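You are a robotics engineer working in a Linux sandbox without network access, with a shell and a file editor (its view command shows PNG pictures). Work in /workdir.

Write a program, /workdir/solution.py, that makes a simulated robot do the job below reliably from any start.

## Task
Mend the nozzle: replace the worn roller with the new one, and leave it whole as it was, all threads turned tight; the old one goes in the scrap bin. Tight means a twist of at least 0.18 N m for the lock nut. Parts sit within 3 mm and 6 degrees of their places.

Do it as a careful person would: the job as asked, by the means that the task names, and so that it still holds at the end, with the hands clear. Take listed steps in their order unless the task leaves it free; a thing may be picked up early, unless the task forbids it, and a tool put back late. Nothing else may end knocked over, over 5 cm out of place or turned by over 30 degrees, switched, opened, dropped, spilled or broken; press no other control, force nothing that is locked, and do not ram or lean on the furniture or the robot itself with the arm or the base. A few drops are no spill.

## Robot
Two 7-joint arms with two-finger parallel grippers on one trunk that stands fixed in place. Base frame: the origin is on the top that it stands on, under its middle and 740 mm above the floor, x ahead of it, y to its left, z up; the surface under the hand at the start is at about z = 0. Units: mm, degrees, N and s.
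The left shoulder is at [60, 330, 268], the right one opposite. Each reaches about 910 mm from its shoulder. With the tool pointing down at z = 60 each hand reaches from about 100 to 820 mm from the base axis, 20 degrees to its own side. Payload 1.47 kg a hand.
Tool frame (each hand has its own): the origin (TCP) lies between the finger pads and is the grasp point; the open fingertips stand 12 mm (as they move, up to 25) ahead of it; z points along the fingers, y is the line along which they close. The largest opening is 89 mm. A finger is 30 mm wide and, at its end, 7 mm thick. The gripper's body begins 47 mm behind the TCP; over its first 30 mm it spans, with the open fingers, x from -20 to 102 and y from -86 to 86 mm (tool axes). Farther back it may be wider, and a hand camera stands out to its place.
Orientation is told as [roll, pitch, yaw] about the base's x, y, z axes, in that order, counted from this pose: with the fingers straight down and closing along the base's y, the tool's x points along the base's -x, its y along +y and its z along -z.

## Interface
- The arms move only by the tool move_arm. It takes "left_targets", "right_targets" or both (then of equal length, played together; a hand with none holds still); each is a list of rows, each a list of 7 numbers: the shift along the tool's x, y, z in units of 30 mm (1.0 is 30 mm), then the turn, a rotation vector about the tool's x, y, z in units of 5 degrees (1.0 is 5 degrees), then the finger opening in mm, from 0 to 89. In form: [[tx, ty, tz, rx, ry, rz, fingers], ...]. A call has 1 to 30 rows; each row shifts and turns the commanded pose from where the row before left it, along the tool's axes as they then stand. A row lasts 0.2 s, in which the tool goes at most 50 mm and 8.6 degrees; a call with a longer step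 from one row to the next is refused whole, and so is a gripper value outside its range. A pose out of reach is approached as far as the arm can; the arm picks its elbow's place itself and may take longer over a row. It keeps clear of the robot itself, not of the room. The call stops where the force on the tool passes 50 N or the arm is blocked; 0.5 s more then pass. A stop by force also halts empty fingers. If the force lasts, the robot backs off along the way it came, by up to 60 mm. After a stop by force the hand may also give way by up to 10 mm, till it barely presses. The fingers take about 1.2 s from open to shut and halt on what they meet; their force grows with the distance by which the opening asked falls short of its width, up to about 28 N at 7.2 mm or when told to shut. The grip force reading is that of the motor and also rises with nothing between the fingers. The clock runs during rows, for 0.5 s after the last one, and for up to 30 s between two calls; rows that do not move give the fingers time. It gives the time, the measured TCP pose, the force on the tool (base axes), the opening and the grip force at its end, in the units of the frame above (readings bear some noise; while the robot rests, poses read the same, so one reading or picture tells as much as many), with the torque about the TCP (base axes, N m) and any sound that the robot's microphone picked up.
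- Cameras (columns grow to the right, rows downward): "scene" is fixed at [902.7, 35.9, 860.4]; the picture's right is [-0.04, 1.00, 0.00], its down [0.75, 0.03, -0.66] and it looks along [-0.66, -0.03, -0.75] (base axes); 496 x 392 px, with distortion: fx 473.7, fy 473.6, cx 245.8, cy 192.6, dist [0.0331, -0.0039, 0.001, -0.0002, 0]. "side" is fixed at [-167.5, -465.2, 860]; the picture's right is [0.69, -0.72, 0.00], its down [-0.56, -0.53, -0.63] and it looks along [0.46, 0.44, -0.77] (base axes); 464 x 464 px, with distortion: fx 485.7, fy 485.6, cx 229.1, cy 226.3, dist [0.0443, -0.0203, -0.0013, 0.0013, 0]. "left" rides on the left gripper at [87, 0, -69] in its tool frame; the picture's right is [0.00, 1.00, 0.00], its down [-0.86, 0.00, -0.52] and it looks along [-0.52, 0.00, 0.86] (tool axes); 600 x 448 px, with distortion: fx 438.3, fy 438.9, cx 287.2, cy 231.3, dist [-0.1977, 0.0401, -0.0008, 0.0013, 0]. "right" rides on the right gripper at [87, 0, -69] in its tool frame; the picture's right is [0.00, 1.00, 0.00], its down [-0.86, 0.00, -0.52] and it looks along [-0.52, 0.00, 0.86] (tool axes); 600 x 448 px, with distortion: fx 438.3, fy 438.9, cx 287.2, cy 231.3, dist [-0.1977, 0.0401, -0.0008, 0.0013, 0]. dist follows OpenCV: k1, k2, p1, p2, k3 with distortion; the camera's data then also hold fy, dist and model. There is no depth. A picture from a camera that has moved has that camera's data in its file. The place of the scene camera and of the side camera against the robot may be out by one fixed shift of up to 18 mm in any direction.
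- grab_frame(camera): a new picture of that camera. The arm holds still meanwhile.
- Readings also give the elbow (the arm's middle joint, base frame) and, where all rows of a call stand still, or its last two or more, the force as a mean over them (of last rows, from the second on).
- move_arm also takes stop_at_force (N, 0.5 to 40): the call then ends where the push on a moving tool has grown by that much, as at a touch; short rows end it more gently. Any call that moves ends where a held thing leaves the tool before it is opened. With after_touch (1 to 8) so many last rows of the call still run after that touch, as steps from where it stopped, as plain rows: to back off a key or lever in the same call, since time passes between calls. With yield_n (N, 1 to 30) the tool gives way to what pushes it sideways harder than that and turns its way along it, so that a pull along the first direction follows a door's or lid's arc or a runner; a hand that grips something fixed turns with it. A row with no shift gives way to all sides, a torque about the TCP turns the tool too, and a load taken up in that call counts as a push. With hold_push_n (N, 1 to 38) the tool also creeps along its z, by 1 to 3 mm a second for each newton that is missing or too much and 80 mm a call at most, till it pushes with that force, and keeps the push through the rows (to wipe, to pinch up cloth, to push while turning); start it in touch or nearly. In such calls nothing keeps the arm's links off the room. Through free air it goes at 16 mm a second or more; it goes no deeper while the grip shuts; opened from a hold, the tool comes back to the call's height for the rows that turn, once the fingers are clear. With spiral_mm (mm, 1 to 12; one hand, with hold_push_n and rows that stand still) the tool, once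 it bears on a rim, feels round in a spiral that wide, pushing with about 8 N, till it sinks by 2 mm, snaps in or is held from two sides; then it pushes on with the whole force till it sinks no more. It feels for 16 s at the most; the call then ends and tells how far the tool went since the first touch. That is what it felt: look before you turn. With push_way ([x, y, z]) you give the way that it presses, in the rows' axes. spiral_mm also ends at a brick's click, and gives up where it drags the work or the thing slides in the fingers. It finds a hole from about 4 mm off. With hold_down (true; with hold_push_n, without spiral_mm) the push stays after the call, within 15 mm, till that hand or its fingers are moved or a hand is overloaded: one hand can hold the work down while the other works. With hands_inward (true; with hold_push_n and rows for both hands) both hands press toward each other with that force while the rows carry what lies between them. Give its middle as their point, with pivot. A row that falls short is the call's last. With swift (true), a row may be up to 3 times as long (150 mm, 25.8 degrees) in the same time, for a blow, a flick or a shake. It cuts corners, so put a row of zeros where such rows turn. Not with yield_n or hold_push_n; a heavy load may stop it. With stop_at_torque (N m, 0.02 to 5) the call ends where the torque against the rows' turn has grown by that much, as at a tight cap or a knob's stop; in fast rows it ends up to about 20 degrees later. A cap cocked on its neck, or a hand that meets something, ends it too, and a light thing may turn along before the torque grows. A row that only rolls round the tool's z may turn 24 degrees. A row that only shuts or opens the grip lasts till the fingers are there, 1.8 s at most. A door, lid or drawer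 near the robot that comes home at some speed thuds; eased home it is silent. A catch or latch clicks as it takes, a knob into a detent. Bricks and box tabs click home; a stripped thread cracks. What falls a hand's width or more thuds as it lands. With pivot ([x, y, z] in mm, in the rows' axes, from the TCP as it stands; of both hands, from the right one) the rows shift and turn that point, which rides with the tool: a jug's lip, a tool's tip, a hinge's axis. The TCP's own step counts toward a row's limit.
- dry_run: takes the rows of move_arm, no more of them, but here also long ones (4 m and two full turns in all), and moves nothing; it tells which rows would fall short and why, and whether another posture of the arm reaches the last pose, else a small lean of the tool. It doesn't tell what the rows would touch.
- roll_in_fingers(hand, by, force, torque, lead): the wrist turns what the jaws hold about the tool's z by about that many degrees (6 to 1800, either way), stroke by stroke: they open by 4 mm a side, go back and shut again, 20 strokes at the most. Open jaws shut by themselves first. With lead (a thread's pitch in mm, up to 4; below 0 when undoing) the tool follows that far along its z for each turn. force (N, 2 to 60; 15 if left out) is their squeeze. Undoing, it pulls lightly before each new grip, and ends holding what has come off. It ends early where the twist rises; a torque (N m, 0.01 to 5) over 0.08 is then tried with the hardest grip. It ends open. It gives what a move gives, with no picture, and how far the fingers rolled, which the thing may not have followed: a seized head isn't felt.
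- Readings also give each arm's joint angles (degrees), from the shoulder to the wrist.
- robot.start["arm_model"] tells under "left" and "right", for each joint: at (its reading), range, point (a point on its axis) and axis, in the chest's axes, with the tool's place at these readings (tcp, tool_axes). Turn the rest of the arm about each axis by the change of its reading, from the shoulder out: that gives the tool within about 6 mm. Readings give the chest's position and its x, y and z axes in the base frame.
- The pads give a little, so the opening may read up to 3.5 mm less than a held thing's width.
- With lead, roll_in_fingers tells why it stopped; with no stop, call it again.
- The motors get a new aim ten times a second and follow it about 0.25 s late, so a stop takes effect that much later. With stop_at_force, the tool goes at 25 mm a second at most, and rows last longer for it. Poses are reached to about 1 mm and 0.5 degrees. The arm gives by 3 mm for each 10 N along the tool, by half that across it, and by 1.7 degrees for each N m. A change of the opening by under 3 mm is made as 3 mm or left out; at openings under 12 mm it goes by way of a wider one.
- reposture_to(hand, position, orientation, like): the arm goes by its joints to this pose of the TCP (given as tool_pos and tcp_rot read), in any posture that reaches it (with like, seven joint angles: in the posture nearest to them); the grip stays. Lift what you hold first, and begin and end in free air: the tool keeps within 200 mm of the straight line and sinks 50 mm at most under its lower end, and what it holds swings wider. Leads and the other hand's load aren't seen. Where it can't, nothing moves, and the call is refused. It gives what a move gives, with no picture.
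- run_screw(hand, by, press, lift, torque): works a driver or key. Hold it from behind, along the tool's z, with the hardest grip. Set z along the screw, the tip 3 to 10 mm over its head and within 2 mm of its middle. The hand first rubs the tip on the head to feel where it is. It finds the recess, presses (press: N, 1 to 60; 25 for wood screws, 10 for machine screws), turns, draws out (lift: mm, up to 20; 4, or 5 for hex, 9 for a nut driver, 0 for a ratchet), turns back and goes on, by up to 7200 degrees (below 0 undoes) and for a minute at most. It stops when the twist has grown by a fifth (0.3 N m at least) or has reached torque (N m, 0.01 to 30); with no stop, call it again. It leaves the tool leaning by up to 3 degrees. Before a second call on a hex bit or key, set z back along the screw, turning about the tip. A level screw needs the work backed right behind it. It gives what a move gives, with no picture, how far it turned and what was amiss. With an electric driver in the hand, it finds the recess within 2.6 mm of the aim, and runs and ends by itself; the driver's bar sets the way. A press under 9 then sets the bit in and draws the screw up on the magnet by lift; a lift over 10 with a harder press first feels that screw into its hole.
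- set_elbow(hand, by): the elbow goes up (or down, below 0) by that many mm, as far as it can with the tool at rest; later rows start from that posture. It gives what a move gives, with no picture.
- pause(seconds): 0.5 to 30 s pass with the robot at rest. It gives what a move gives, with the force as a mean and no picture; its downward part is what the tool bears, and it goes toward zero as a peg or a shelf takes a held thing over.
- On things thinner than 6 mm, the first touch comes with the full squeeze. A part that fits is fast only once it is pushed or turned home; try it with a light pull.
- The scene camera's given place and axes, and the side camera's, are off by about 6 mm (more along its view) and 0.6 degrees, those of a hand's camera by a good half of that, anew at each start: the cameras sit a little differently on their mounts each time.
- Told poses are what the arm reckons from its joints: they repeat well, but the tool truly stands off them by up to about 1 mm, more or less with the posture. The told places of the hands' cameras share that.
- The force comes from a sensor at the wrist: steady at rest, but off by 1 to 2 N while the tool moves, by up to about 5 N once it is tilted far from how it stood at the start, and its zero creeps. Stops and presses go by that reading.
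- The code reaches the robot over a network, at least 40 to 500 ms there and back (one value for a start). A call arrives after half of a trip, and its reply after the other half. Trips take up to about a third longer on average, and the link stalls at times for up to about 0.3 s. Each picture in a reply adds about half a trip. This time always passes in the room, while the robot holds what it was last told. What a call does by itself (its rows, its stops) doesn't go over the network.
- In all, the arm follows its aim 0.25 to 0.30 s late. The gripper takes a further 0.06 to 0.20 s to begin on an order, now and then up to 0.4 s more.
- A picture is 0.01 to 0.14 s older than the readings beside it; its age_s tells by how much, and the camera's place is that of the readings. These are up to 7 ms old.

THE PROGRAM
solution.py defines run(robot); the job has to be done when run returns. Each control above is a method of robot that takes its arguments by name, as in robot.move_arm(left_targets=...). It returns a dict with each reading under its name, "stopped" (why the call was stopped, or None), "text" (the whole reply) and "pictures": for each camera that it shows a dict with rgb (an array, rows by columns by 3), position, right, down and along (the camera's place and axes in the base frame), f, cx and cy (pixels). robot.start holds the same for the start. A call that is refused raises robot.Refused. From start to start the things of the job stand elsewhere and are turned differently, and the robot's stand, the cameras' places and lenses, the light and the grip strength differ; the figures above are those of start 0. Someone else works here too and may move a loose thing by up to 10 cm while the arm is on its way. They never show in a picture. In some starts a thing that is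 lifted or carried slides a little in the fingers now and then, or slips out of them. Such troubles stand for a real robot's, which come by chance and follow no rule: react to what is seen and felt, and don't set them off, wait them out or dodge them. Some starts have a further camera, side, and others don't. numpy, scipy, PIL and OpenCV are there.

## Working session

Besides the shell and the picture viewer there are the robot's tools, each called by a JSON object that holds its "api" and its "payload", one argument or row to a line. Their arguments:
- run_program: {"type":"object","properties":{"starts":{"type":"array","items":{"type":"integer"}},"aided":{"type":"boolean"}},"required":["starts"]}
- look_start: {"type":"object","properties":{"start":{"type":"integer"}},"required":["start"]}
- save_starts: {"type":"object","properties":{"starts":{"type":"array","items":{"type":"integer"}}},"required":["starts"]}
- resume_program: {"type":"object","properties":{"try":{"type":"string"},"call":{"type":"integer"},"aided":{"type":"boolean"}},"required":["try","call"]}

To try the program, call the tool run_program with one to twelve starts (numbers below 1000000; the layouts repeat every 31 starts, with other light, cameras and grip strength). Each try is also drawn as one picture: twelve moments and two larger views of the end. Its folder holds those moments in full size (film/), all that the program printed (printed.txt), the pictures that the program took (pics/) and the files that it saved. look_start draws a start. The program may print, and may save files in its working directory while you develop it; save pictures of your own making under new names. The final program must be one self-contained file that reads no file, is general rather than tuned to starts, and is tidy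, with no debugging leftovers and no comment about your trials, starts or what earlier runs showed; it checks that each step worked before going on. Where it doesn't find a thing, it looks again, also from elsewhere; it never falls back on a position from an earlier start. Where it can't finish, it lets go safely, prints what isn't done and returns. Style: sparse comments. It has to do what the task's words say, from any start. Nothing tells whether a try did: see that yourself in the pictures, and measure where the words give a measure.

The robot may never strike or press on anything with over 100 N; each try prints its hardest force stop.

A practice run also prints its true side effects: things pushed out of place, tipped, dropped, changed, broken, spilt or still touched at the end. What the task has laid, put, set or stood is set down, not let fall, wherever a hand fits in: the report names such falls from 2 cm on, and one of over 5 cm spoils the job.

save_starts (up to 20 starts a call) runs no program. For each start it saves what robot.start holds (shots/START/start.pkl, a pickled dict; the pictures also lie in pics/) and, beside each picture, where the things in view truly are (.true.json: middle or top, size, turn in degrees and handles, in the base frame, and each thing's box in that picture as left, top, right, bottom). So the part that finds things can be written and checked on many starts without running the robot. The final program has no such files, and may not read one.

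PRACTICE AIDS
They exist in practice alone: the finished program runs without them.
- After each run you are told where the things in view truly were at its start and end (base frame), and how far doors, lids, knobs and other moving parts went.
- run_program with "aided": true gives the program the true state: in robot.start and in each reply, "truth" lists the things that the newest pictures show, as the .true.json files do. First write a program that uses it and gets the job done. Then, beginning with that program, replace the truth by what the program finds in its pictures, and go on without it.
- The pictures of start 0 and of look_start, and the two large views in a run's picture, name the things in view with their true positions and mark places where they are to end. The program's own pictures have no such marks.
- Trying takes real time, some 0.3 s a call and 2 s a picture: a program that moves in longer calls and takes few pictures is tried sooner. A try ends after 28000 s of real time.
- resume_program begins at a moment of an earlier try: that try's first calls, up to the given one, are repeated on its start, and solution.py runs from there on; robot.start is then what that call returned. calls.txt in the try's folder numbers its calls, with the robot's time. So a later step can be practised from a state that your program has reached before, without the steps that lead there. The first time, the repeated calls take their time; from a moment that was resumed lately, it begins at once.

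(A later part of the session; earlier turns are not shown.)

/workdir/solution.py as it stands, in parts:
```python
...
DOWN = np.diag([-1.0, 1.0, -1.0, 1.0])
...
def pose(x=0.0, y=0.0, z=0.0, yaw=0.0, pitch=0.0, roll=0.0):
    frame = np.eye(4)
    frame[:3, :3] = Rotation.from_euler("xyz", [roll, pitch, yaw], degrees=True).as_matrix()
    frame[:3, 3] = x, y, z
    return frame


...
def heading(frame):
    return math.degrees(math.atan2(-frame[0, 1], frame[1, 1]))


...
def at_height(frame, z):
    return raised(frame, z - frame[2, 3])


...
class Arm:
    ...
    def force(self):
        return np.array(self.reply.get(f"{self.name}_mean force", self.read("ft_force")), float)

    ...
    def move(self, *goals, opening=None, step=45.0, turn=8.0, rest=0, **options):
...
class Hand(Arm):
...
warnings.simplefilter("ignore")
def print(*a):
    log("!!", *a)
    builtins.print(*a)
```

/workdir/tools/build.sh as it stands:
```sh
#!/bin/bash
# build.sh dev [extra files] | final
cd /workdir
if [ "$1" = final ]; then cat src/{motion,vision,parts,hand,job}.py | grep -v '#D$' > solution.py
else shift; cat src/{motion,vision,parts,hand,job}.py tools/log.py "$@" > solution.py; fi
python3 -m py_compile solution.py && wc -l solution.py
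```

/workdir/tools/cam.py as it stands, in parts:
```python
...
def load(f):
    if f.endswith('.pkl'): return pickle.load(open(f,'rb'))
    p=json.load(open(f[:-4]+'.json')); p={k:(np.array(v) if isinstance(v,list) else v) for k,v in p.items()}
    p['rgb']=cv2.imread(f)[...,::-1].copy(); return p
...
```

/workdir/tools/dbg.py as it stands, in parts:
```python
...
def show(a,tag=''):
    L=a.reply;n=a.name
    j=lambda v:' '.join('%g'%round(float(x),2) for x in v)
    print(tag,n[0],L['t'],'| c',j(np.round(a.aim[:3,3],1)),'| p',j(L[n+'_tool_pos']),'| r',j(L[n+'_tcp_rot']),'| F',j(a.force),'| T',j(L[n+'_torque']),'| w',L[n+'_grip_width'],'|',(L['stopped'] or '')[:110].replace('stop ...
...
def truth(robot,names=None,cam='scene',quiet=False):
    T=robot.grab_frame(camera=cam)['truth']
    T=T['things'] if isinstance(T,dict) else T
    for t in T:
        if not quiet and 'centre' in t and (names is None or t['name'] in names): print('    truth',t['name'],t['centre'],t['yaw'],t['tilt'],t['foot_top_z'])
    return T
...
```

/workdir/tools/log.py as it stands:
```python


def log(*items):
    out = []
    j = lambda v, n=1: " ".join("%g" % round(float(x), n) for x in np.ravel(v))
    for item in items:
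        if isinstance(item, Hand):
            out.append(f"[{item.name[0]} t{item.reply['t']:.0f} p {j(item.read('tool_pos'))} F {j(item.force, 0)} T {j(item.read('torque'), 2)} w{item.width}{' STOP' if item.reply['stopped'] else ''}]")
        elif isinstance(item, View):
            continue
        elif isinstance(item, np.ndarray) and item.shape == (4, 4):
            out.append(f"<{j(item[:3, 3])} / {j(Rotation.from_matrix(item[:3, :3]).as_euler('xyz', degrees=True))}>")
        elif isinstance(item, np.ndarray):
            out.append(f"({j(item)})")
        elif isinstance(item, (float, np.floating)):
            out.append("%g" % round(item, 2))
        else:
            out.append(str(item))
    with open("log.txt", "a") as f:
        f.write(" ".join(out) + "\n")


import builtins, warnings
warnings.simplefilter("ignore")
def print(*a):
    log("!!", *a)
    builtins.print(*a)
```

View /tmp/a.png

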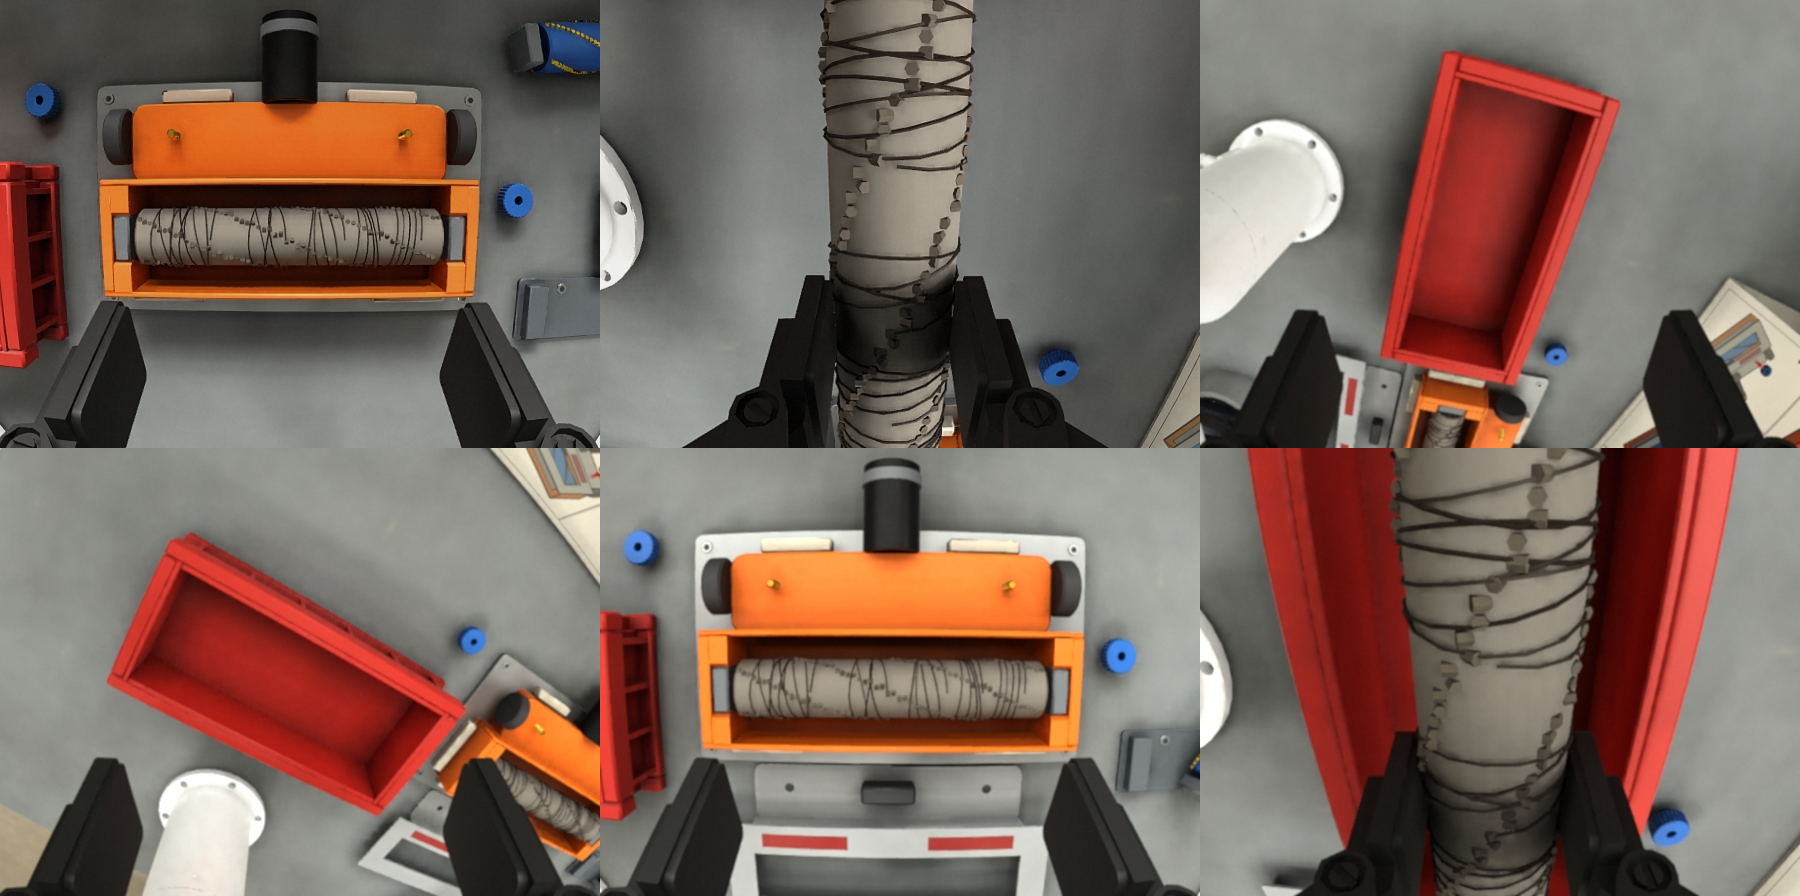

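```bash
cd /workdir; grep -n '' runs/023_start17/calls.txt | awk '$2>410 && $2<432' | cut -c1-100; python3 - <<'E'
import json
for n in ('252_left','262_left'):
    d=json.load(open(f'/workdir/runs/023_start17/pics/{n}.json'));print({k:v for k,v in d.items()})
E
grep '^cal' runs/023_start17/log.txt
```

```text
211:211 411.9 s move_arm
212:212 412.0 s grab_frame
213:213 414.6 s move_arm
214:214 414.7 s grab_frame
215:215 416.2 s set_elbow
216:216 420.6 s move_arm
217:217 425.2 s move_arm
218:218 426.4 s move_arm
219:219 427.7 s move_arm
220:220 429.3 s move_arm
{'position': [319.3, 19.7, 320.5], 'right': [-0.0028, -1.0, 0.0016], 'down': [-0.9938, 0.0029, 0.1116], 'along': [-0.1116, -0.0013, -0.9938], 'f': 438.3, 'cx': 287.2, 'cy': 231.3, 'fy': 438.9, 'dist': [-0.1977, 0.0401, -0.0008, 0.0013, 0], 'model': 'radial', 'age_s': 0.078}
{'position': [264.9, 432.9, 203.5], 'right': [1.0, 0.0044, 0.0037], 'down': [0.0019, -0.8576, 0.5143], 'along': [0.0054, -0.5143, -0.8576], 'f': 438.3, 'cx': 287.2, 'cy': 231.3, 'fy': 438.9, 'dist': [-0.1977, 0.0401, -0.0008, 0.0013, 0], 'model': 'radial', 'age_s': 0.078}
cal left <351.8 19.3 -0 / 0 0 -0.2> 0.95 <-1.8 0.6 -7.2 / -0 0.1 -0.3>
cal right <351.2 19.6 0 / 0 0 -0.2> 0.9 <0.8 -3.7 -0.1 / -0.3 -0.1 0.1>
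```

```bash
cd /workdir; cat > /tmp/x.py <<'E'

def run(robot):
    h=Hand(robot,'left'); h.opening=41.5
    show(h,'start')
    base=h.tool
    base=pose(*base[:2,3],0,heading(base))@DOWN
    truth(robot,['worn roller','turbo nozzle'])
    for opening in (41.5,):
      for dx in (0,0.7,-0.7,1.4,-1.4):
        b=pose(dx)@base
        h.move(at_height(b,72),rest=2,step=10)
        print('--- opening',opening,'dx',dx)
        for z in (69,68,67,66,65,63,60,56,53):
            h.move(at_height(b,z),rest=2)
            show(h,'z%g'%z)
            if h.force[2]>10: break
        h.move(at_height(b,76),rest=2,step=5)
        truth(robot,['worn roller','turbo nozzle'])
E
tools/build.sh dev tools/dbg.py /tmp/x.py; sed -i 's/^def print/def _print/' solution.py
```

```text
1238 solution.py
```

{"api": "resume_program", "payload": {
  "try": "023_start17",
  "call": 216,
  "aided": true
}}

```text
start 17: the program ran to its end; ended at 473 s after 47 calls; force stops 0; side effects: none; picture: runs/024_start17/film.png
truly, at the start (base frame, mm): new roller middle [437.0, -265.0, 20.0], turned 97.0 degrees; sole plate middle [306.0, 20.0, 45.0], turned -90.0 degrees; lock nut middle [352.0, 96.0, 46.0], turned -90.0 degrees; lock nut middle [352.0, -56.0, 46.0], turned -90.0 degrees; worn roller middle [284.0, 20.0, 36.0], turned -90.0 degrees; scrap bin top [265.0, 345.0, 8.0], turned -90.0 degrees; turbo nozzle middle [339.0, 20.0, 31.0], turned -90.0 degrees; scrap bin middle [265.0, 345.0, 35.0], turned -90.0 degrees; leaflet middle [605.0, 22.0, 133.0], turned -86.0 degrees
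truly, at the end (base frame, mm): new roller middle [437.0, -265.0, 20.0], turned 97.0 degrees; sole plate middle [319.0, -356.0, 11.0], turned -90.0 degrees; lock nut middle [384.0, 208.0, 9.0], turned -45.0 degrees; lock nut middle [309.0, -152.0, 9.0], turned -105.0 degrees; worn roller middle [284.0, 20.0, 36.0], turned -90.0 degrees; scrap bin top [265.0, 345.0, 8.0], turned -90.0 degrees; turbo nozzle middle [338.0, 20.0, 31.0], turned -90.0 degrees; leaflet middle [605.0, 22.0, 133.0], turned -86.0 degrees; scrap bin middle [265.0, 345.0, 35.0], turned -90.0 degrees
 r -0.5 0 -90.3 | F -1.32 0.61 5.46 | T 0.08 0.19 -0.02 | w 41.6 | 
z66 l 446.0 | c 281.4 20 66 | p 281.8 19.7 68.3 | r -0.6 0 -90.4 | F -1.91 1.85 8.18 | T 0.09 0.31 -0.05 | w 41.6 | 
z65 l 447.2 | c 281.4 20 65 | p 282 19.7 68.2 | r -0.8 0 -90.4 | F -2.46 3.14 10.95 | T 0.11 0.4 -0.08 | w 42.0 | 
    truth worn roller [284.0, 20.0, 36.0] -90.0 0 [16.0, 56.0]
    truth turbo nozzle [338.0, 20.0, 31.0] -90.0 0 [8.0, 53.0]
--- opening 41.5 dx 1.4
z69 l 451.2 | c 283.6 19.9 68.8 | p 284 19.7 68.4 | r 0.2 -0.2 -89.8 | F -0.13 -0.27 -0.28 | T 0.04 0.02 -0.01 | w 40.8 | 
z68 l 452.4 | c 283.6 19.9 68.1 | p 284 19.7 68.4 | r 0.2 -0.2 -89.8 | F -0.34 -0.25 -0.44 | T 0.05 0.02 0 | w 40.8 | 
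z67 l 453.5 | c 283.3 20 67.2 | p 282.9 20.2 67.7 | r 0.2 -0.2 -90.3 | F -0.03 -0.22 -0.07 | T 0.05 0 0 | w 40.8 | 
z66 l 454.7 | c 283.4 20 66 | p 283.1 19.9 66 | r 0.2 -0.2 -90.3 | F -0.04 -0.16 -0.03 | T 0.02 -0.01 0.01 | w 40.8 | 
z65 l 455.9 | c 283.5 19.9 65 | p 283.4 19.7 64.8 | r 0 0.4 -90.3 | F 0.05 -0.23 -0.06 | T 0.05 0.02 0 | w 40.8 | 
z63 l 457.1 | c 283.5 20 62.9 | p 283.6 19.8 62.7 | r 0 0.4 -90.3 | F 0.05 -0.29 0 | T 0.03 0.01 0 | w 40.8 | 
z60 l 458.2 | c 283.5 20.2 60 | p 283.7 20.7 59.8 | r -0.2 0 -89.8 | F -0.17 -0.26 -0.16 | T 0.05 0 0.01 | w 40.8 | 
z56 l 459.4 | c 283.6 20.1 56 | p 283.9 20.5 55.9 | r -0.2 0 -89.8 | F 0.02 -0.19 -0.23 | T 0.04 0.01 -0.01 | w 40.8 | 
z53 l 460.6 | c 283.6 20.1 53 | p 283.7 20.5 53 | r 0 -0.1 -90.1 | F -0.03 -0.2 -0.25 | T 0.02 -0.01 0 | w 40.8 | 
    truth worn roller [284.0, 20.0, 36.0] -90.0 0 [16.0, 56.0]
    truth turbo nozzle [338.0, 20.0, 31.0] -90.0 0 [8.0, 53.0]
--- opening 41.5 dx -1.4
z69 l 465.0 | c 280.6 20.1 68.9 | p 280.4 20.4 68.7 | r 0 -0.1 -90.1 | F -0.13 -0.22 -0.19 | T 0.05 0 0 | w 40.8 | 
z68 l 466.2 | c 280.8 19.9 68.2 | p 281.3 19.6 68.7 | r -0.2 -0.1 -90.2 | F -1.22 0.99 2.29 | T 0.04 0.09 -0.04 | w 41.2 | 
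z67 l 467.3 | c 280.7 20 67 | p 281.4 19.6 68.6 | r -0.3 -0.1 -90.2 | F -1.42 1.91 4.9 | T 0.05 0.19 -0.06 | w 41.6 | 
z66 l 468.5 | c 280.7 20 66 | p 281.5 19.5 68.4 | r -0.4 -0.1 -90.3 | F -1.93 2.99 7.46 | T 0.08 0.3 -0.1 | w 41.6 | 
z65 l 469.7 | c 280.7 20 65 | p 281.5 19.5 68.4 | r -0.5 -0.1 -90.3 | F -1.19 3.33 9.57 | T 0.06 0.34 -0.11 | w 41.6 | 
z63 l 470.9 | c 280.7 20 63 | p 281.8 19.4 68.2 | r -0.7 -0.1 -90.3 | F -1.83 5.24 14.08 | T 0.11 0.53 -0.15 | w 42.0 | 
    truth worn roller [284.0, 20.0, 36.0] -90.0 0 [16.0, 56.0]
    truth turbo nozzle [338.0, 20.0, 31.0] -90.0 0 [8.0, 53.0]
```

```bash
cd /workdir; cut -c1-140 runs/024_start17/printed.txt | head -40
```

```text
start l 420.6 | c 282.1 20 122.7 | p 282.1 20 122.7 | r 0 0.1 -90.1 | F 0 0 -0.2 | T 0.01 0 0 | w 40.8 | 
    truth worn roller [284.0, 20.0, 36.0] -90.0 0 [16.0, 56.0]
    truth turbo nozzle [338.0, 20.0, 31.0] -90.0 0 [8.0, 53.0]
--- opening 41.5 dx 0
z69 l 424.0 | c 282.2 20.1 69.1 | p 282.5 20.5 69.5 | r 0 0.1 -90 | F -0.21 -0.24 -0.31 | T 0.04 -0.03 0 | w 40.8 | 
z68 l 425.1 | c 282.2 20.1 68.2 | p 282.6 20.4 68.8 | r 0 0.1 -90 | F -0.25 -0.2 0.75 | T 0.04 -0.03 0.01 | w 40.8 | 
z67 l 426.3 | c 282.1 20 67 | p 282.8 19.9 68.6 | r -0.3 0.2 -90.2 | F -0.2 2.55 5.17 | T 0.08 0.16 -0.09 | w 41.2 | 
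z66 l 427.5 | c 282.1 20 66 | p 282.9 20.1 68.6 | r -0.2 0 -89.8 | F -1.08 2.27 7.59 | T 0.11 0.27 -0.08 | w 41.6 | 
z65 l 428.7 | c 282.1 20 65 | p 282.9 20.1 68.6 | r -0.3 -0.1 -89.8 | F -0.8 2.72 9.93 | T 0.11 0.33 -0.09 | w 41.6 | 
z63 l 429.8 | c 282.1 20 63 | p 283 20 68.5 | r -0.4 -0.1 -89.9 | F -1.09 3.6 12.27 | T 0.15 0.43 -0.1 | w 41.6 | 
    truth worn roller [284.0, 20.0, 36.0] -90.0 0 [16.0, 56.0]
    truth turbo nozzle [338.0, 20.0, 31.0] -90.0 0 [8.0, 53.0]
--- opening 41.5 dx 0.7
z69 l 433.8 | c 282.7 20 69 | p 282.3 19.9 68.9 | r 0.1 0 -90.2 | F -0.07 -0.24 0.57 | T 0.04 0 0 | w 41.2 | 
z68 l 435.0 | c 282.8 20 68.2 | p 282.6 19.8 68.8 | r 0 -0.1 -90.2 | F -0.58 0.5 2.36 | T 0.04 0.06 -0.03 | w 41.2 | 
z67 l 436.2 | c 282.8 20 67 | p 282.7 19.8 68.7 | r -0.1 0 -90.3 | F -1.23 1.59 4.96 | T 0.06 0.19 -0.06 | w 41.2 | 
z66 l 437.4 | c 282.8 20 66 | p 282.8 19.9 68.4 | r -0.6 0 -90.1 | F -1.87 2.98 7.58 | T 0.07 0.27 -0.12 | w 41.6 | 
z65 l 438.5 | c 282.8 20 65 | p 283 19.8 68.2 | r -0.7 0 -90.1 | F -2.46 4.08 10.49 | T 0.1 0.39 -0.13 | w 42.0 | 
    truth worn roller [284.0, 20.0, 36.0] -90.0 0 [16.0, 56.0]
    truth turbo nozzle [338.0, 20.0, 31.0] -90.0 0 [8.0, 53.0]
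--- opening 41.5 dx -0.7
z69 l 442.5 | c 281.4 20.2 69.1 | p 281.5 20.6 69.4 | r -0.2 0 -89.8 | F -0.12 -0.23 -0.14 | T 0.03 0 0 | w 40.8 | 
z68 l 443.7 | c 281.4 20 68.2 | p 281.5 19.8 68.6 | r -0.3 -0.1 -90.3 | F -0.79 -0.74 1.7 | T 0.06 0.07 0.02 | w 41.2 | 
z67 l 444.9 | c 281.4 20 67 | p 281.7 19.8 68.5 | r -0.5 0 -90.3 | F -1.32 0.61 5.46 | T 0.08 0.19 -0.02 | w 41.6 | 
z66 l 446.0 | c 281.4 20 66 | p 281.8 19.7 68.3 | r -0.6 0 -90.4 | F -1.91 1.85 8.18 | T 0.09 0.31 -0.05 | w 41.6 | 
z65 l 447.2 | c 281.4 20 65 | p 282 19.7 68.2 | r -0.8 0 -90.4 | F -2.46 3.14 10.95 | T 0.11 0.4 -0.08 | w 42.0 | 
    truth worn roller [284.0, 20.0, 36.0] -90.0 0 [16.0, 56.0]
    truth turbo nozzle [338.0, 20.0, 31.0] -90.0 0 [8.0, 53.0]
--- opening 41.5 dx 1.4
z69 l 451.2 | c 283.6 19.9 68.8 | p 284 19.7 68.4 | r 0.2 -0.2 -89.8 | F -0.13 -0.27 -0.28 | T 0.04 0.02 -0.01 | w 40.8 | 
z68 l 452.4 | c 283.6 19.9 68.1 | p 284 19.7 68.4 | r 0.2 -0.2 -89.8 | F -0.34 -0.25 -0.44 | T 0.05 0.02 0 | w 40.8 | 
z67 l 453.5 | c 283.3 20 67.2 | p 282.9 20.2 67.7 | r 0.2 -0.2 -90.3 | F -0.03 -0.22 -0.07 | T 0.05 0 0 | w 40.8 | 
z66 l 454.7 | c 283.4 20 66 | p 283.1 19.9 66 | r 0.2 -0.2 -90.3 | F -0.04 -0.16 -0.03 | T 0.02 -0.01 0.01 | w 40.8 | 
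z65 l 455.9 | c 283.5 19.9 65 | p 283.4 19.7 64.8 | r 0 0.4 -90.3 | F 0.05 -0.23 -0.06 | T 0.05 0.02 0 | w 40.8 | 
z63 l 457.1 | c 283.5 20 62.9 | p 283.6 19.8 62.7 | r 0 0.4 -90.3 | F 0.05 -0.29 0 | T 0.03 0.01 0 | w 40.8 | 
z60 l 458.2 | c 283.5 20.2 60 | p 283.7 20.7 59.8 | r -0.2 0 -89.8 | F -0.17 -0.26 -0.16 | T 0.05 0 0.01 | w 40.8 | 
z56 l 459.4 | c 283.6 20.1 56 | p 283.9 20.5 55.9 | r -0.2 0 -89.8 | F 0.02 -0.19 -0.23 | T 0.04 0.01 -0.01 | w 40.8 | 
z53 l 460.6 | c 283.6 20.1 53 | p 283.7 20.5 53 | r 0 -0.1 -90.1 | F -0.03 -0.2 -0.25 | T 0.02 -0.01 0 | w 40.8 | 
    truth worn roller [284.0, 20.0, 36.0] -90.0 0 [16.0, 56.0]
    truth turbo nozzle [338.0, 20.0, 31.0] -90.0 0 [8.0, 53.0]
```

```bash
cd /workdir; for s in 1 13 23 5 26; do echo "#### $s"; grep -B4 -A5 'slipped\|missed' runs/023_start$s/log.txt | grep -v '^elbow' | cut -c1-150; done
```

```text
#### 1
loc sole plate <357.2 50.5 -127.4 / 0.7 0 179.9> 0.34
loc sole plate <350.7 20 0.3 / 0.2 -0 0.3> 1
hover sole plate (0 -0.8 -0.4) 0.71
pick sole plate [l t382 p 350.9 19.6 65.4 F 0 0 -0 T -0.04 -0.01 0.04 w18.5] 64.78
!! Setback: the sole plate slipped out of the fingers.
loc sole plate <350 19.5 0.4 / 0.2 -0 0.3> 1
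hover sole plate (0.2 -0.2 -0.5) 0.7
pick sole plate [l t401 p 349.4 19.5 65.4 F 0 0 -0 T -0.02 -0.02 0.03 w18.5] 64.85
park sole plate 0.66 [l t414 p 202.4 19.2 31.6 F -0 1 0 T -0.18 0.13 -0.06 w14.1 STOP]
loc sole plate <200.7 19.9 -33.8 / 0.1 -0 0> 1
#### 13
loc sole plate <351.2 -29.3 0.3 / 0.1 -0 0.1> 1
hover sole plate (-0.2 0 -0.4) 0.72
pick sole plate [r t433 p 350.9 -28.3 64.8 F 0 0 0 T -0.01 0.04 -0.01 w17.6] 64.81
!! Setback: the sole plate slipped out of the fingers.
loc sole plate <201.7 -31.5 -33.6 / -0 -0 -0> 1
== taking off the sole plate 450.3
loc scrap bin <265 294.3 -2 / -0.1 0 -0> 0.93
shell <350.6 -29.7 -0 / -0 -0 0> 1
#### 23
loc sole plate <358.7 50 -120.4 / 0.3 0 -179.9> 0.32
loc sole plate <352.8 19.4 0.7 / 0.1 -0 0.2> 1
hover sole plate (-0.3 -0.7 -0.2) 0.71
pick sole plate [l t370 p 352.2 18.5 65.2 F -0 -0 0 T 0.01 -0.04 0 w18.4] 65.21
!! Setback: the sole plate slipped out of the fingers.
loc sole plate <351.3 19.6 0.8 / 0.1 0 0.2> 1
hover sole plate (-0.2 -0.6 -0.3) 0.72
pick sole plate [l t390 p 351.1 19.7 66.1 F 0 0 0 T 0 0 -0.01 w17.6] 65.35
park sole plate 0.75 [l t404 p 202.4 20.2 32.1 F -0 -1 0 T -0.06 -0.05 -0.02 w14.0 STOP]
loc sole plate <201.3 20.6 -33.7 / 0.2 -0 -0.1> 1
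#### 5
shell <352.1 69.1 0 / 0 0 -0.1> 1
worn0 [l t416 p 284.6 68.9 54.9 F -0 -0 1 T 0.06 -0.02 0 w41.6]
worn [l t418 p 284.7 68.9 55 F -0 -0 1 T -0.05 -0.03 -0.01 w40.0]
!! Setback: the worn roller slipped out of the fingers.
loc scrap bin <265.5 397 -2.4 / 0 -0 -0.1> 0.93
shell <352.4 69.1 0 / 0 0 -0.2> 0.86
worn0 [l t441 p 285.8 69.2 68 F 0 0 1 T 0.06 -0.03 0.01 w42.1 STOP]
worn [l t445 p 285.5 68.8 68.1 F -0 -0 0 T 0.06 0 0 w40.0]
bin 8.91 [l t458 p 266.4 396.6 69 F -0 -1 1 T 0.12 0.04 -0.02 w39.5 STOP]
#### 26
loc lock nut <388.7 203.4 12.2 / 0.3 -1.2 45.2> 0.94
hover lock nut (-0.4 0.9 -0.3) 0.99
pick lock nut [l t882 p 385.4 209.2 32.5 F -0 1 1 T -0.17 -0.01 -0.01 w36.3] 32.19
!! Setback: the fingers missed the lock nut.
loc lock nut <440 184.8 12.8 / 0.5 -0.2 46.1> 1
hover lock nut (-0.1 0.5 -0.6) 1
pick lock nut [l t916 p 436.7 188.6 32.9 F -0 1 1 T -0.14 -0.01 -0.01 w35.6] 32.79
held lock nut <0.5 0.1 -1.9 / -0 -0.6 0> 0.71
stud (0.4 0.3) 1
```

```bash
cd /workdir; for s in 7 23 26 28 5; do echo "#### $s"; sed -n '/== scrapping/,$p' runs/023_start$s/log.txt | grep -v '^elbow\|^shell\|^==' | cut -c1-135; done | head -230
```

```text
#### 7
loc new roller <252.5 -167.2 23.7 / -1.6 -0 -52.2> 0.79
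roll 2.23
hover new roller (0.2 0.7 0.1) 0.7
pick new roller [r t471 p 277 -149.4 39.1 F -0 0 -0 T -0.02 -0.02 0.01 w51.6] 38.08
grip <0.1 -29.3 16.4 / 180 0.1 -89.8>
held new roller <0.1 -0.3 0.3 / 0.5 -0 0.1> 0.69
low end -0.19 [r t484 p 282.5 99.5 87.7 F -0 -0 -2 T 0.07 -0.06 0 w39.6]
pushed 2.5 [r t488 p 282.7 96.9 89.7 F -0 6 -2 T 0.26 -0.1 -0.08 w39.6]
level [r t491 p 282.6 99.9 77 F -0 6 -2 T 0.29 -0.08 -0.05 w39.6]
down [r t492 p 282.5 99.9 71.4 F -0 4 -0 T -0.01 -0.03 -0.1 w39.6]
loc new roller <284.1 70.2 36.7 / 0.5 0 0.3> 0.74
loc sole plate <202.1 72.7 -34.2 / 0.2 0 0.1> 1
hover sole plate (-0.2 -0.8 0.8) 0.82
pick sole plate [l t529 p 202.3 72 30.5 F -0 1 -0 T -0.17 -0.01 -0.02 w18.0] 30.32
held sole plate <-0.7 -1.7 1.3 / -0.1 -0.6 -0.2> 0.8
plate 17.82 [l t540 p 351.4 71.7 82.6 F -0 1 0 T -0.06 0 -0.01 w13.9 STOP]
spiral -0.37 [l t546 p 353.4 72 64.4 F -0 1 3 T -0.16 0 0 w13.9 STOP]
loc sole plate <352.9 72.4 1.2 / 0.1 0 0.7> 1
loc lock nut <396 -115.7 12.7 / -0.2 -0.5 -30.6> 0.95
hover lock nut (-0.3 -0 -0.2) 1
pick lock nut [r t584 p 395.7 -111.1 32.2 F -1 -0 -0 T 0.06 -0.08 0 w36.0] 32.68
held lock nut <1 0 -1.7 / -0 -0 0> 0.56
stud (-0.8 -0.7) 0.98
set 4.5 [r t596 p 353.1 0.2 79 F -0 -0 -0 T 0.04 -0.02 -0.01 w25.9 STOP]
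spiral 0.11 [r t613 p 351.1 -2.1 74.7 F -0 0 5 T 0.03 -0.13 0.07 w25.9]
!! Setback: the right hand was held up (out of reach).
loc lock nut <351.7 -6.1 56.2 / -0.5 0.6 -0> 0.99
hover lock nut (-0.5 0.5 -0.8) 1
twists 4 0 (1.7 0.3 1.3 1.6 1.4 0.2)
twists 9 0 (-0.4 0.5 -0.9 0 1.3 -2.8)
twists 11 -0.01 (8.8 14.1 17.1 18.7 22.3 27.5)
loc lock nut <351.6 -4.7 50 / -0.8 -0.3 -29.9> 0.95
loc lock nut <381.1 260.7 12.8 / -0.6 3.5 38.2> 0.83
hover lock nut (-0.5 0.2 -0.5) 0.82
pick lock nut [l t810 p 377.5 263.7 34 F -0 1 -0 T -0.17 -0.03 -0.02 w35.5] 32.79
held lock nut <1.8 0.2 -1.4 / -0 -0.6 0> 0.56
stud (0.3 -1.4) 1
set 4.99 [l t822 p 352.5 151 81.3 F -1 2 0 T -0.21 -0.02 -0.02 w25.2 STOP]
spiral -0.01 [l t830 p 350.5 150.3 76.3 F -1 2 6 T -0.17 -0.05 -0.03 w25.2 STOP]
hover lock nut (-0.8 -0.7 -0.3) 1
twists 11 0.04 (9.8 7.8 10.7 12.5 25.1 18.6 17.3 14.6 12.6 6.7 14.6 14.2 21.6 15.5 14.6 6.7 10.6 11.4 21.5 16.2 13.3 8.6 3.4 13.4)
loc lock nut <351 147.7 49.6 / -0.3 -0.8 59.9> 0.95
!! The nozzle is mended.
#### 23
loc new roller <283.7 -301.2 22.7 / 1.9 0 52> 0.76
roll 1.67
hover new roller (0.9 -0.3 0.3) 0.77
pick new roller [r t473 p 308.2 -319.7 36.7 F 0 1 0 T -0.08 0.01 0 w52.1] 36.89
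grip <0 -29.8 15.3 / 179.9 -0.2 -90.1>
held new roller <0.2 -0.2 0.7 / -0.3 0 0> 0.67
low end 0.25 [r t488 p 282.5 49.5 87.2 F 1 1 -1 T -0.09 0.01 0.09 w39.7]
pushed 2.5 [r t492 p 282 46.2 88.2 F 1 7 -0 T -0.01 0.03 -0.02 w39.7]
level [r t494 p 282 48.7 76.2 F 1 8 -1 T 0.09 0.09 -0.03 w39.7]
down [r t496 p 281.8 48.8 71 F 1 5 0 T -0.09 0.01 -0.03 w39.7]
loc new roller <283.2 19.1 36.3 / 0.4 0 -0.1> 0.73
loc sole plate <201.3 20.1 -33.9 / 0.2 -0 -0.1> 1
hover sole plate (-0.1 -0.1 -0.1) 0.74
pick sole plate [l t532 p 201.2 20.4 30.7 F -0 -0 0 T 0.02 -0.07 -0.01 w17.6] 30.59
held sole plate <-0.5 -0.4 1.3 / 0.3 -0.5 -0.2> 0.71
plate 17.79 [l t544 p 351.2 20 82.6 F 0 -0 0 T 0.12 -0.04 -0.01 w14.0 STOP]
spiral -0.1 [l t549 p 352.9 20.2 64.7 F -0 -0 4 T 0.36 0.05 0.04 w14.0 STOP]
loc sole plate <352.3 20.1 0.5 / 0.1 0 0.3> 1
loc lock nut <305 -151.4 12.4 / -1.4 -0.6 -90.1> 0.92
hover lock nut (0 0.1 -0.5) 1
pick lock nut [r t579 p 305.3 -147.5 32.7 F 0 0 0 T -0.07 0.04 -0.02 w35.9] 32.36
held lock nut <1.2 -0.1 -0.7 / 0 0.5 0> 0.71
stud (-1.5 0.3) 1
set 4.17 [r t592 p 350.8 -52.7 79.5 F 0 0 0 T -0.05 0.04 -0.02 w25.1 STOP]
spiral 0.04 [r t603 p 352.2 -53.4 75.4 F -1 1 6 T -0.05 0.04 -0.02 w25.1 STOP]
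hover lock nut (0.4 -1.4 0) 1
twists 9 -0.03 (-0.6 4 4.6 2.1 -2.1 -1.2)
twists 11 -0.02 (11.6 17.9 18 15.6 16.3 4.4 17 37.7)
loc lock nut <351.5 -56.5 49.6 / -0.6 -1 -45.7> 0.86
loc lock nut <385 207.3 11.8 / 2.4 0.4 -10.2> 0.88
hover lock nut (0 -0 -0.3) 0.97
pick lock nut [l t783 p 383 211.6 31.7 F -0 0 0 T 0 -0.04 0 w35.9] 31.75
held lock nut <1.9 0.2 0.3 / -0 -1.2 0> 0.6
stud (1.4 -0.9) 1
set 2.06 [l t795 p 353.4 99.4 77.1 F -0 0 0 T 0.01 -0.03 -0.01 w25.1 STOP]
hover lock nut (-0.1 -0.2 -0.4) 1
twists 1 -0.04 (3.9 3.1 4.5 4.4 2.9 3.3)
twists 6 -0.03 (4 4 2.9 4.9 3.9 5.6)
twists 10 -0.01 (1.3 -2.3 -1.8 0.1 -2.7 -0.9)
twists 11 -0.03 (17.3 14.2 12.9 22.2 21.8 24.1 31.8)
loc lock nut <352 96.1 48.6 / -0.5 1.1 -29.8> 0.94
!! The nozzle is mended.
#### 26
loc new roller <278.9 -144.7 19.4 / 0.7 -0 87.3> 0.69
roll 25.88
hover new roller (-2.4 -0.8 -0.9) 0.74
pick new roller [r t515 p 202.6 -137.1 37.6 F -1 -1 -0 T 0.14 -0.08 0.02 w51.9] 36.62
grip <3.8 -73.8 17.4 / 167 0.2 -90.2>
park new roller 68.69 [r t534 p 300 -302.3 106.3 F -0 1 -2 T 0.04 -0.04 -0.02 w41.1]
park new roller 0.56 [r t544 p 399.1 -302.4 37.8 F -0 0 -2 T 0.11 0 -0.01 w41.1 STOP]
loc new roller <402.7 -378.2 19 / 0.3 -0 -0.1> 0.71
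roll 0.25
hover new roller (-0.4 -0.9 0.2) 0.77
pick new roller [r t577 p 403.1 -408.7 34.5 F -0 -0 -0 T 0.04 -0.02 0 w51.7] 33.84
grip <-0.1 -29.6 15.7 / 179.9 -0 -90.3>
held new roller <-0.1 -1.1 1 / -0.4 -0 -0.2> 0.68
low end -0.6 [r t595 p 284.8 48.4 86.6 F -0 0 -2 T 0.05 0.01 -0.02 w39.6]
pushed 4 [r t601 p 285.3 44.9 88.6 F 1 8 -1 T 0.27 0.03 -0.07 w39.6]
level [r t603 p 285 47.6 75.8 F 0 8 -1 T 0.23 0.04 -0.12 w39.6]
down [r t605 p 285.3 47.8 71.1 F -0 6 -0 T -0.03 0.04 -0.14 w39.6]
loc new roller <286 18.2 37.3 / -0.1 0 -0> 0.74
loc sole plate <205.2 20.3 -29.4 / -0.2 -0 0.3> 1
hover sole plate (-0.4 0.3 -1.9) 0.69
pick sole plate [l t645 p 205.3 20.1 36.1 F -0 1 2 T -0.14 -0.07 0 w17.6] 35.09
held sole plate <-0.6 -0.4 2.8 / 0.3 -0.6 -0.1> 0.82
plate -0.13 [l t658 p 353.4 19.1 63.1 F -0 1 0 T -0.22 -0.05 -0.03 w14.1 STOP]
loc sole plate <353 19.8 0.8 / 0.6 -0 -0.1> 1
loc lock nut <353.1 -211 11.2 / -1.1 -0.1 -30.3> 0.99
hover lock nut (0.2 -0.2 0.5) 1
pick lock nut [r t688 p 353.5 -206.2 31.9 F -0 -0 -0 T 0.04 -0.07 0 w36.1] 31.19
held lock nut <1.1 0 -1.2 / -0 -0.2 0> 0.58
stud (0.9 -0.9) 1
set -0.79 [r t702 p 353.1 -52.3 74.7 F -0 -0 0 T 0.06 -0.03 -0.01 w26.0 STOP]
hover lock nut (-0.4 0.2 -0.1) 1
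twists 10 0.02 (-2.1 -1.2 0.5 -0.5 -0.8 0.5)
twists 11 0.05 (19.3 25.5 15.4 15.2 10.2 9.7 11.9 28.1)
loc lock nut <353.1 -56.6 48.7 / 0.4 1.6 88.4> 0.86
loc lock nut <388.7 203.4 12.2 / 0.3 -1.2 45.2> 0.94
hover lock nut (-0.4 0.9 -0.3) 0.99
pick lock nut [l t882 p 385.4 209.2 32.5 F -0 1 1 T -0.17 -0.01 -0.01 w36.3] 32.19
!! Setback: the fingers missed the lock nut.
loc lock nut <440 184.8 12.8 / 0.5 -0.2 46.1> 1
hover lock nut (-0.1 0.5 -0.6) 1
pick lock nut [l t916 p 436.7 188.6 32.9 F -0 1 1 T -0.14 -0.01 -0.01 w35.6] 32.79
held lock nut <0.5 0.1 -1.9 / -0 -0.6 0> 0.71
stud (0.4 0.3) 1
set 4.87 [l t929 p 353.7 101 80 F -0 1 1 T -0.17 -0.01 -0.01 w26.0 STOP]
spiral 0.46 [l t946 p 353.4 100 75.6 F -1 2 6 T -0.24 0.09 -0.07 w26.0]
hover lock nut (0.1 -0.6 0.1) 1
twists 5 -0.01 (0.5 -1.8 3 2.4 2.4 2)
twists 11 0.03 (-8.2 7.7 6.5 9.8 13.9 13.1 23.3 21.4 15.2 13.7 15.5 10.9 -0 10.5 25.2 23.6 18.4 18.8 2.5 16.2 13.4 27.3)
loc lock nut <353.3 95.9 48.6 / 1.4 -0.7 75.1> 0.96
!! The nozzle is mended.
#### 28
loc new roller <275.7 -303.3 22.1 / -2.2 -0 -56.2> 0.74
roll 2.3
hover new roller (0.7 -0.1 0.4) 0.75
pick new roller [r t541 p 263.8 -311.3 38.4 F -0 0 0 T 0.01 -0.04 0 w51.6] 37.97
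grip <0.1 -15.6 15.7 / 179.9 0.1 -89.9>
held new roller <0 -0 0.1 / -0.1 -0 -0.2> 0.68
low end -0.31 [r t562 p 283.9 -14.4 85.8 F 0 -0 -2 T 0.05 0 0.01 w40.0]
pushed 5.5 [r t570 p 284.2 -20.8 87 F -1 6 -1 T 0.19 -0.03 -0.14 w40.0]
level [r t572 p 284.1 -17.9 76.2 F -1 6 -1 T 0.13 -0.01 -0.09 w40.0]
down [r t574 p 284.2 -18 70.9 F -0 5 -0 T -0.02 0.01 -0.05 w40.0]
loc new roller <284.5 -30.1 35.2 / -0.7 -0 -0.4> 0.74
loc sole plate <432.5 -423.9 -33.8 / -0 0 0.1> 1
hover sole plate (0 0.3 0.3) 0.71
pick sole plate [r t616 p 432.3 -423.5 31.7 F -1 0 0 T 0 -0.09 0 w17.6] 30.72
held sole plate <-0.4 0.7 0.8 / -0 -0.3 0.1> 0.75
plate 18.62 [r t631 p 351.9 -32.4 84.4 F -0 0 -1 T -0.05 -0.08 0 w14.0 STOP]
spiral 0.02 [r t634 p 352.2 -32.2 65.8 F -0 -0 2 T -0.33 0 -0.04 w14.0 STOP]
loc sole plate <351.2 -32.3 -0.1 / 0 0 -0.4> 1
loc lock nut <179.6 -106.7 11.5 / 0.1 -0.8 -45.1> 0.93
hover lock nut (0 0.4 0.6) 1
pick lock nut [r t661 p 180.1 -102.2 32.4 F -0 0 0 T -0.02 -0.04 0 w36.0] 31.52
held lock nut <0.7 0 -0.5 / -0 0.2 -0> 0.49
stud (1 0.7) 0.98
set -0.77 [r t676 p 350.9 -102.9 75.1 F -0 0 1 T -0.07 -0.07 0 w25.2 STOP]
hover lock nut (-0.9 -0 -0.4) 0.97
twists 6 0.01 (0.9 0.2 1.1 0.2 2.2 -0.1)
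twists 11 -0.04 (13.7 14.1 23.2 14.9 24.4 32.4)
loc lock nut <350.4 -107.6 48.5 / -0.4 -1.2 -63.9> 0.87
loc lock nut <389.3 155.1 11.2 / -0.8 -1.1 -53.4> 0.85
hover lock nut (0.1 0.6 0.4) 0.9
pick lock nut [l t874 p 387.3 159.2 31.5 F 1 0 2 T -0.05 0.16 0.01 w35.6] 31.17
held lock nut <1 0.1 -1.1 / -0 -1.6 0> 0.74
stud (0.5 1.8) 0.98
set 3.96 [l t887 p 352 50.7 80.6 F 1 1 2 T -0.12 0.12 0.01 w25.2 STOP]
spiral -2.23 [l t895 p 351.3 48.9 74.4 F 1 1 7 T -0.11 0.05 0.02 w25.2 STOP]
hover lock nut (-0.7 -0.1 -0.2) 1
twists 9 0.01 (3 -3.1 0.1 -2.5 -3.9 -2.1)
twists 11 -0.07 (22.5 27.3)
loc lock nut <351.7 45.7 48.7 / -1.4 -1.6 -74.3> 0.97
!! The nozzle is mended.
#### 5
loc new roller <154.1 -171.7 21.8 / -1.8 0 54.4> 0.79
roll -1.2
hover new roller (0.2 0.3 -0.3) 0.77
pick new roller [r t489 p 117.1 -145.8 36.7 F -0 -0 0 T 0.04 -0.07 0.03 w51.5] 35.54
grip <0.1 -44.4 16.2 / -179.9 0.2 -89.9>
held new roller <-0.2 -1 0.1 / -1.7 0 0.1> 0.72
low end 0.77 [r t502 p 284.4 115.4 88.3 F -0 -0 -1 T 0.08 -0.03 0.03 w39.5]
pushed 4 [r t508 p 284.2 110.9 89.8 F 0 9 -0 T 0.26 -0.09 -0.02 w39.5]
level [r t510 p 284.3 113.6 76.3 F 2 10 0 T 0.14 -0.08 -0.05 w39.5]
down [r t511 p 284.3 113.6 70.9 F 1 8 1 T -0.03 -0.05 -0.04 w39.5]
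loc new roller <283.9 68.5 35.8 / 0.4 0 -0.4> 0.75
loc sole plate <206 67.6 -29.3 / 0 -0 0.4> 1
hover sole plate (-0.9 0.8 -1.1) 0.72
pick sole plate [l t544 p 206.8 67.7 36.1 F -0 -0 1 T 0.06 -0.06 0 w18.5] 35.15
held sole plate <-0.4 -1.2 0.2 / -0.2 -0.4 -0.3> 0.79
plate 0.55 [l t559 p 352.3 68.3 66.4 F 0 0 2 T 0.29 0 0.04 w14.0 STOP]
loc sole plate <351.5 68 0.1 / -0.1 0 -0.4> 1
loc lock nut <308.9 -99.6 11.7 / -5.3 -3.7 -23.2> 0.95
hover lock nut (-0.1 0.3 -0.2) 0.99
pick lock nut [r t587 p 308.8 -95.2 31.2 F -0 -0 0 T 0.04 -0.02 0.01 w35.9] 31.74
held lock nut <0.8 0.1 -1.7 / 0 -1.2 -0> 0.75
stud (1.3 0.8) 1
set -0.16 [r t600 p 352.1 -3.5 74.4 F 0 0 1 T -0.04 -0.01 0.02 w25.2 STOP]
hover lock nut (-0.4 0.1 -0.3) 1
twists 4 0.03 (0.8 0.3 1.5 -1.6 1.6 2)
twists 11 0.04 (11.6 11.5 9.7 18.2 35.1)
loc lock nut <351.6 -7.6 49 / -1.5 -1.1 -30.2> 0.91
loc lock nut <384.6 256.2 12 / -1.1 -1.2 -35.6> 0.92
hover lock nut (-0 -0.5 0.1) 0.99
pick lock nut [l t771 p 382.7 259.5 32.4 F 0 -0 -0 T 0.06 -0.01 -0.01 w36.4] 32.01
held lock nut <1.2 -0.2 -1.1 / 0 -0.4 -0> 0.71
stud (0.6 -0.5) 1
set 4.44 [l t783 p 353.1 147.7 79.8 F -0 -0 0 T 0.04 0 0 w25.2 STOP]
spiral -0.28 [l t791 p 352.4 151 75.1 F -1 1 6 T 0 -0.05 0 w25.2 STOP]
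hover lock nut (-0.7 3.2 -0.6) 1
twists 7 0 (-1.5 1.5 -2.6 -0.9 0.4 -1.9)
twists 11 -0.04 (14.1 19.8 25.3 24.5 28.5)
loc lock nut <351.4 146.1 48 / -1.3 -0.3 -58.3> 0.95
!! The nozzle is mended.
```

```bash
cd /workdir; for s in 5:416:426 1:382:390 23:370:378 13:433:447; do IFS=: read a b c <<<$s; echo "## $a"; awk -v b=$b -v c=$c '$2>=b && $2<=c' runs/023_start$a/calls.txt | tr '\n' ';'; echo; done; ls runs/023_start5/pics | grep png | sed -n '28,50p' | tr '\n' ' '
```

```text
## 5
211 417.6 s move_arm;212 420.9 s move_arm;213 423.1 s move_arm;214 425.1 s move_arm;
## 1
188 383.5 s move_arm;189 385.4 s move_arm;190 386.9 s move_arm;191 388.7 s move_arm;
## 23
185 371.1 s move_arm;186 372.6 s move_arm;187 374.3 s move_arm;188 376.5 s move_arm;
## 13
193 434.4 s move_arm;194 437.0 s move_arm;195 439.0 s move_arm;196 440.0 s move_arm;197 441.2 s move_arm;198 442.8 s move_arm;199 444.6 s move_arm;200 446.9 s move_arm;
216_left.png 218_left.png 220_left.png 222_left.png 235_left.png 237_left.png 240_left.png 243_left.png 246_left.png 255_left.png 257_left.png 259_left.png 268_left.png 277_right.png 280_right.png 283_right.png 286_right.png 292_right.png 308_left.png 310_left.png 312_left.png 314_left.png 317_left.png 
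```

```bash
cd /workdir; python3 - <<'E'
import cv2,numpy as np
ims=[cv2.imread(f'runs/023_start5/pics/{n}_left.png') for n in (246,255,257,259,268,308)]
cv2.imwrite('/tmp/a.png',np.vstack([np.hstack(ims[:3]),np.hstack(ims[3:6])]))
E
```

```text
(no output)
```

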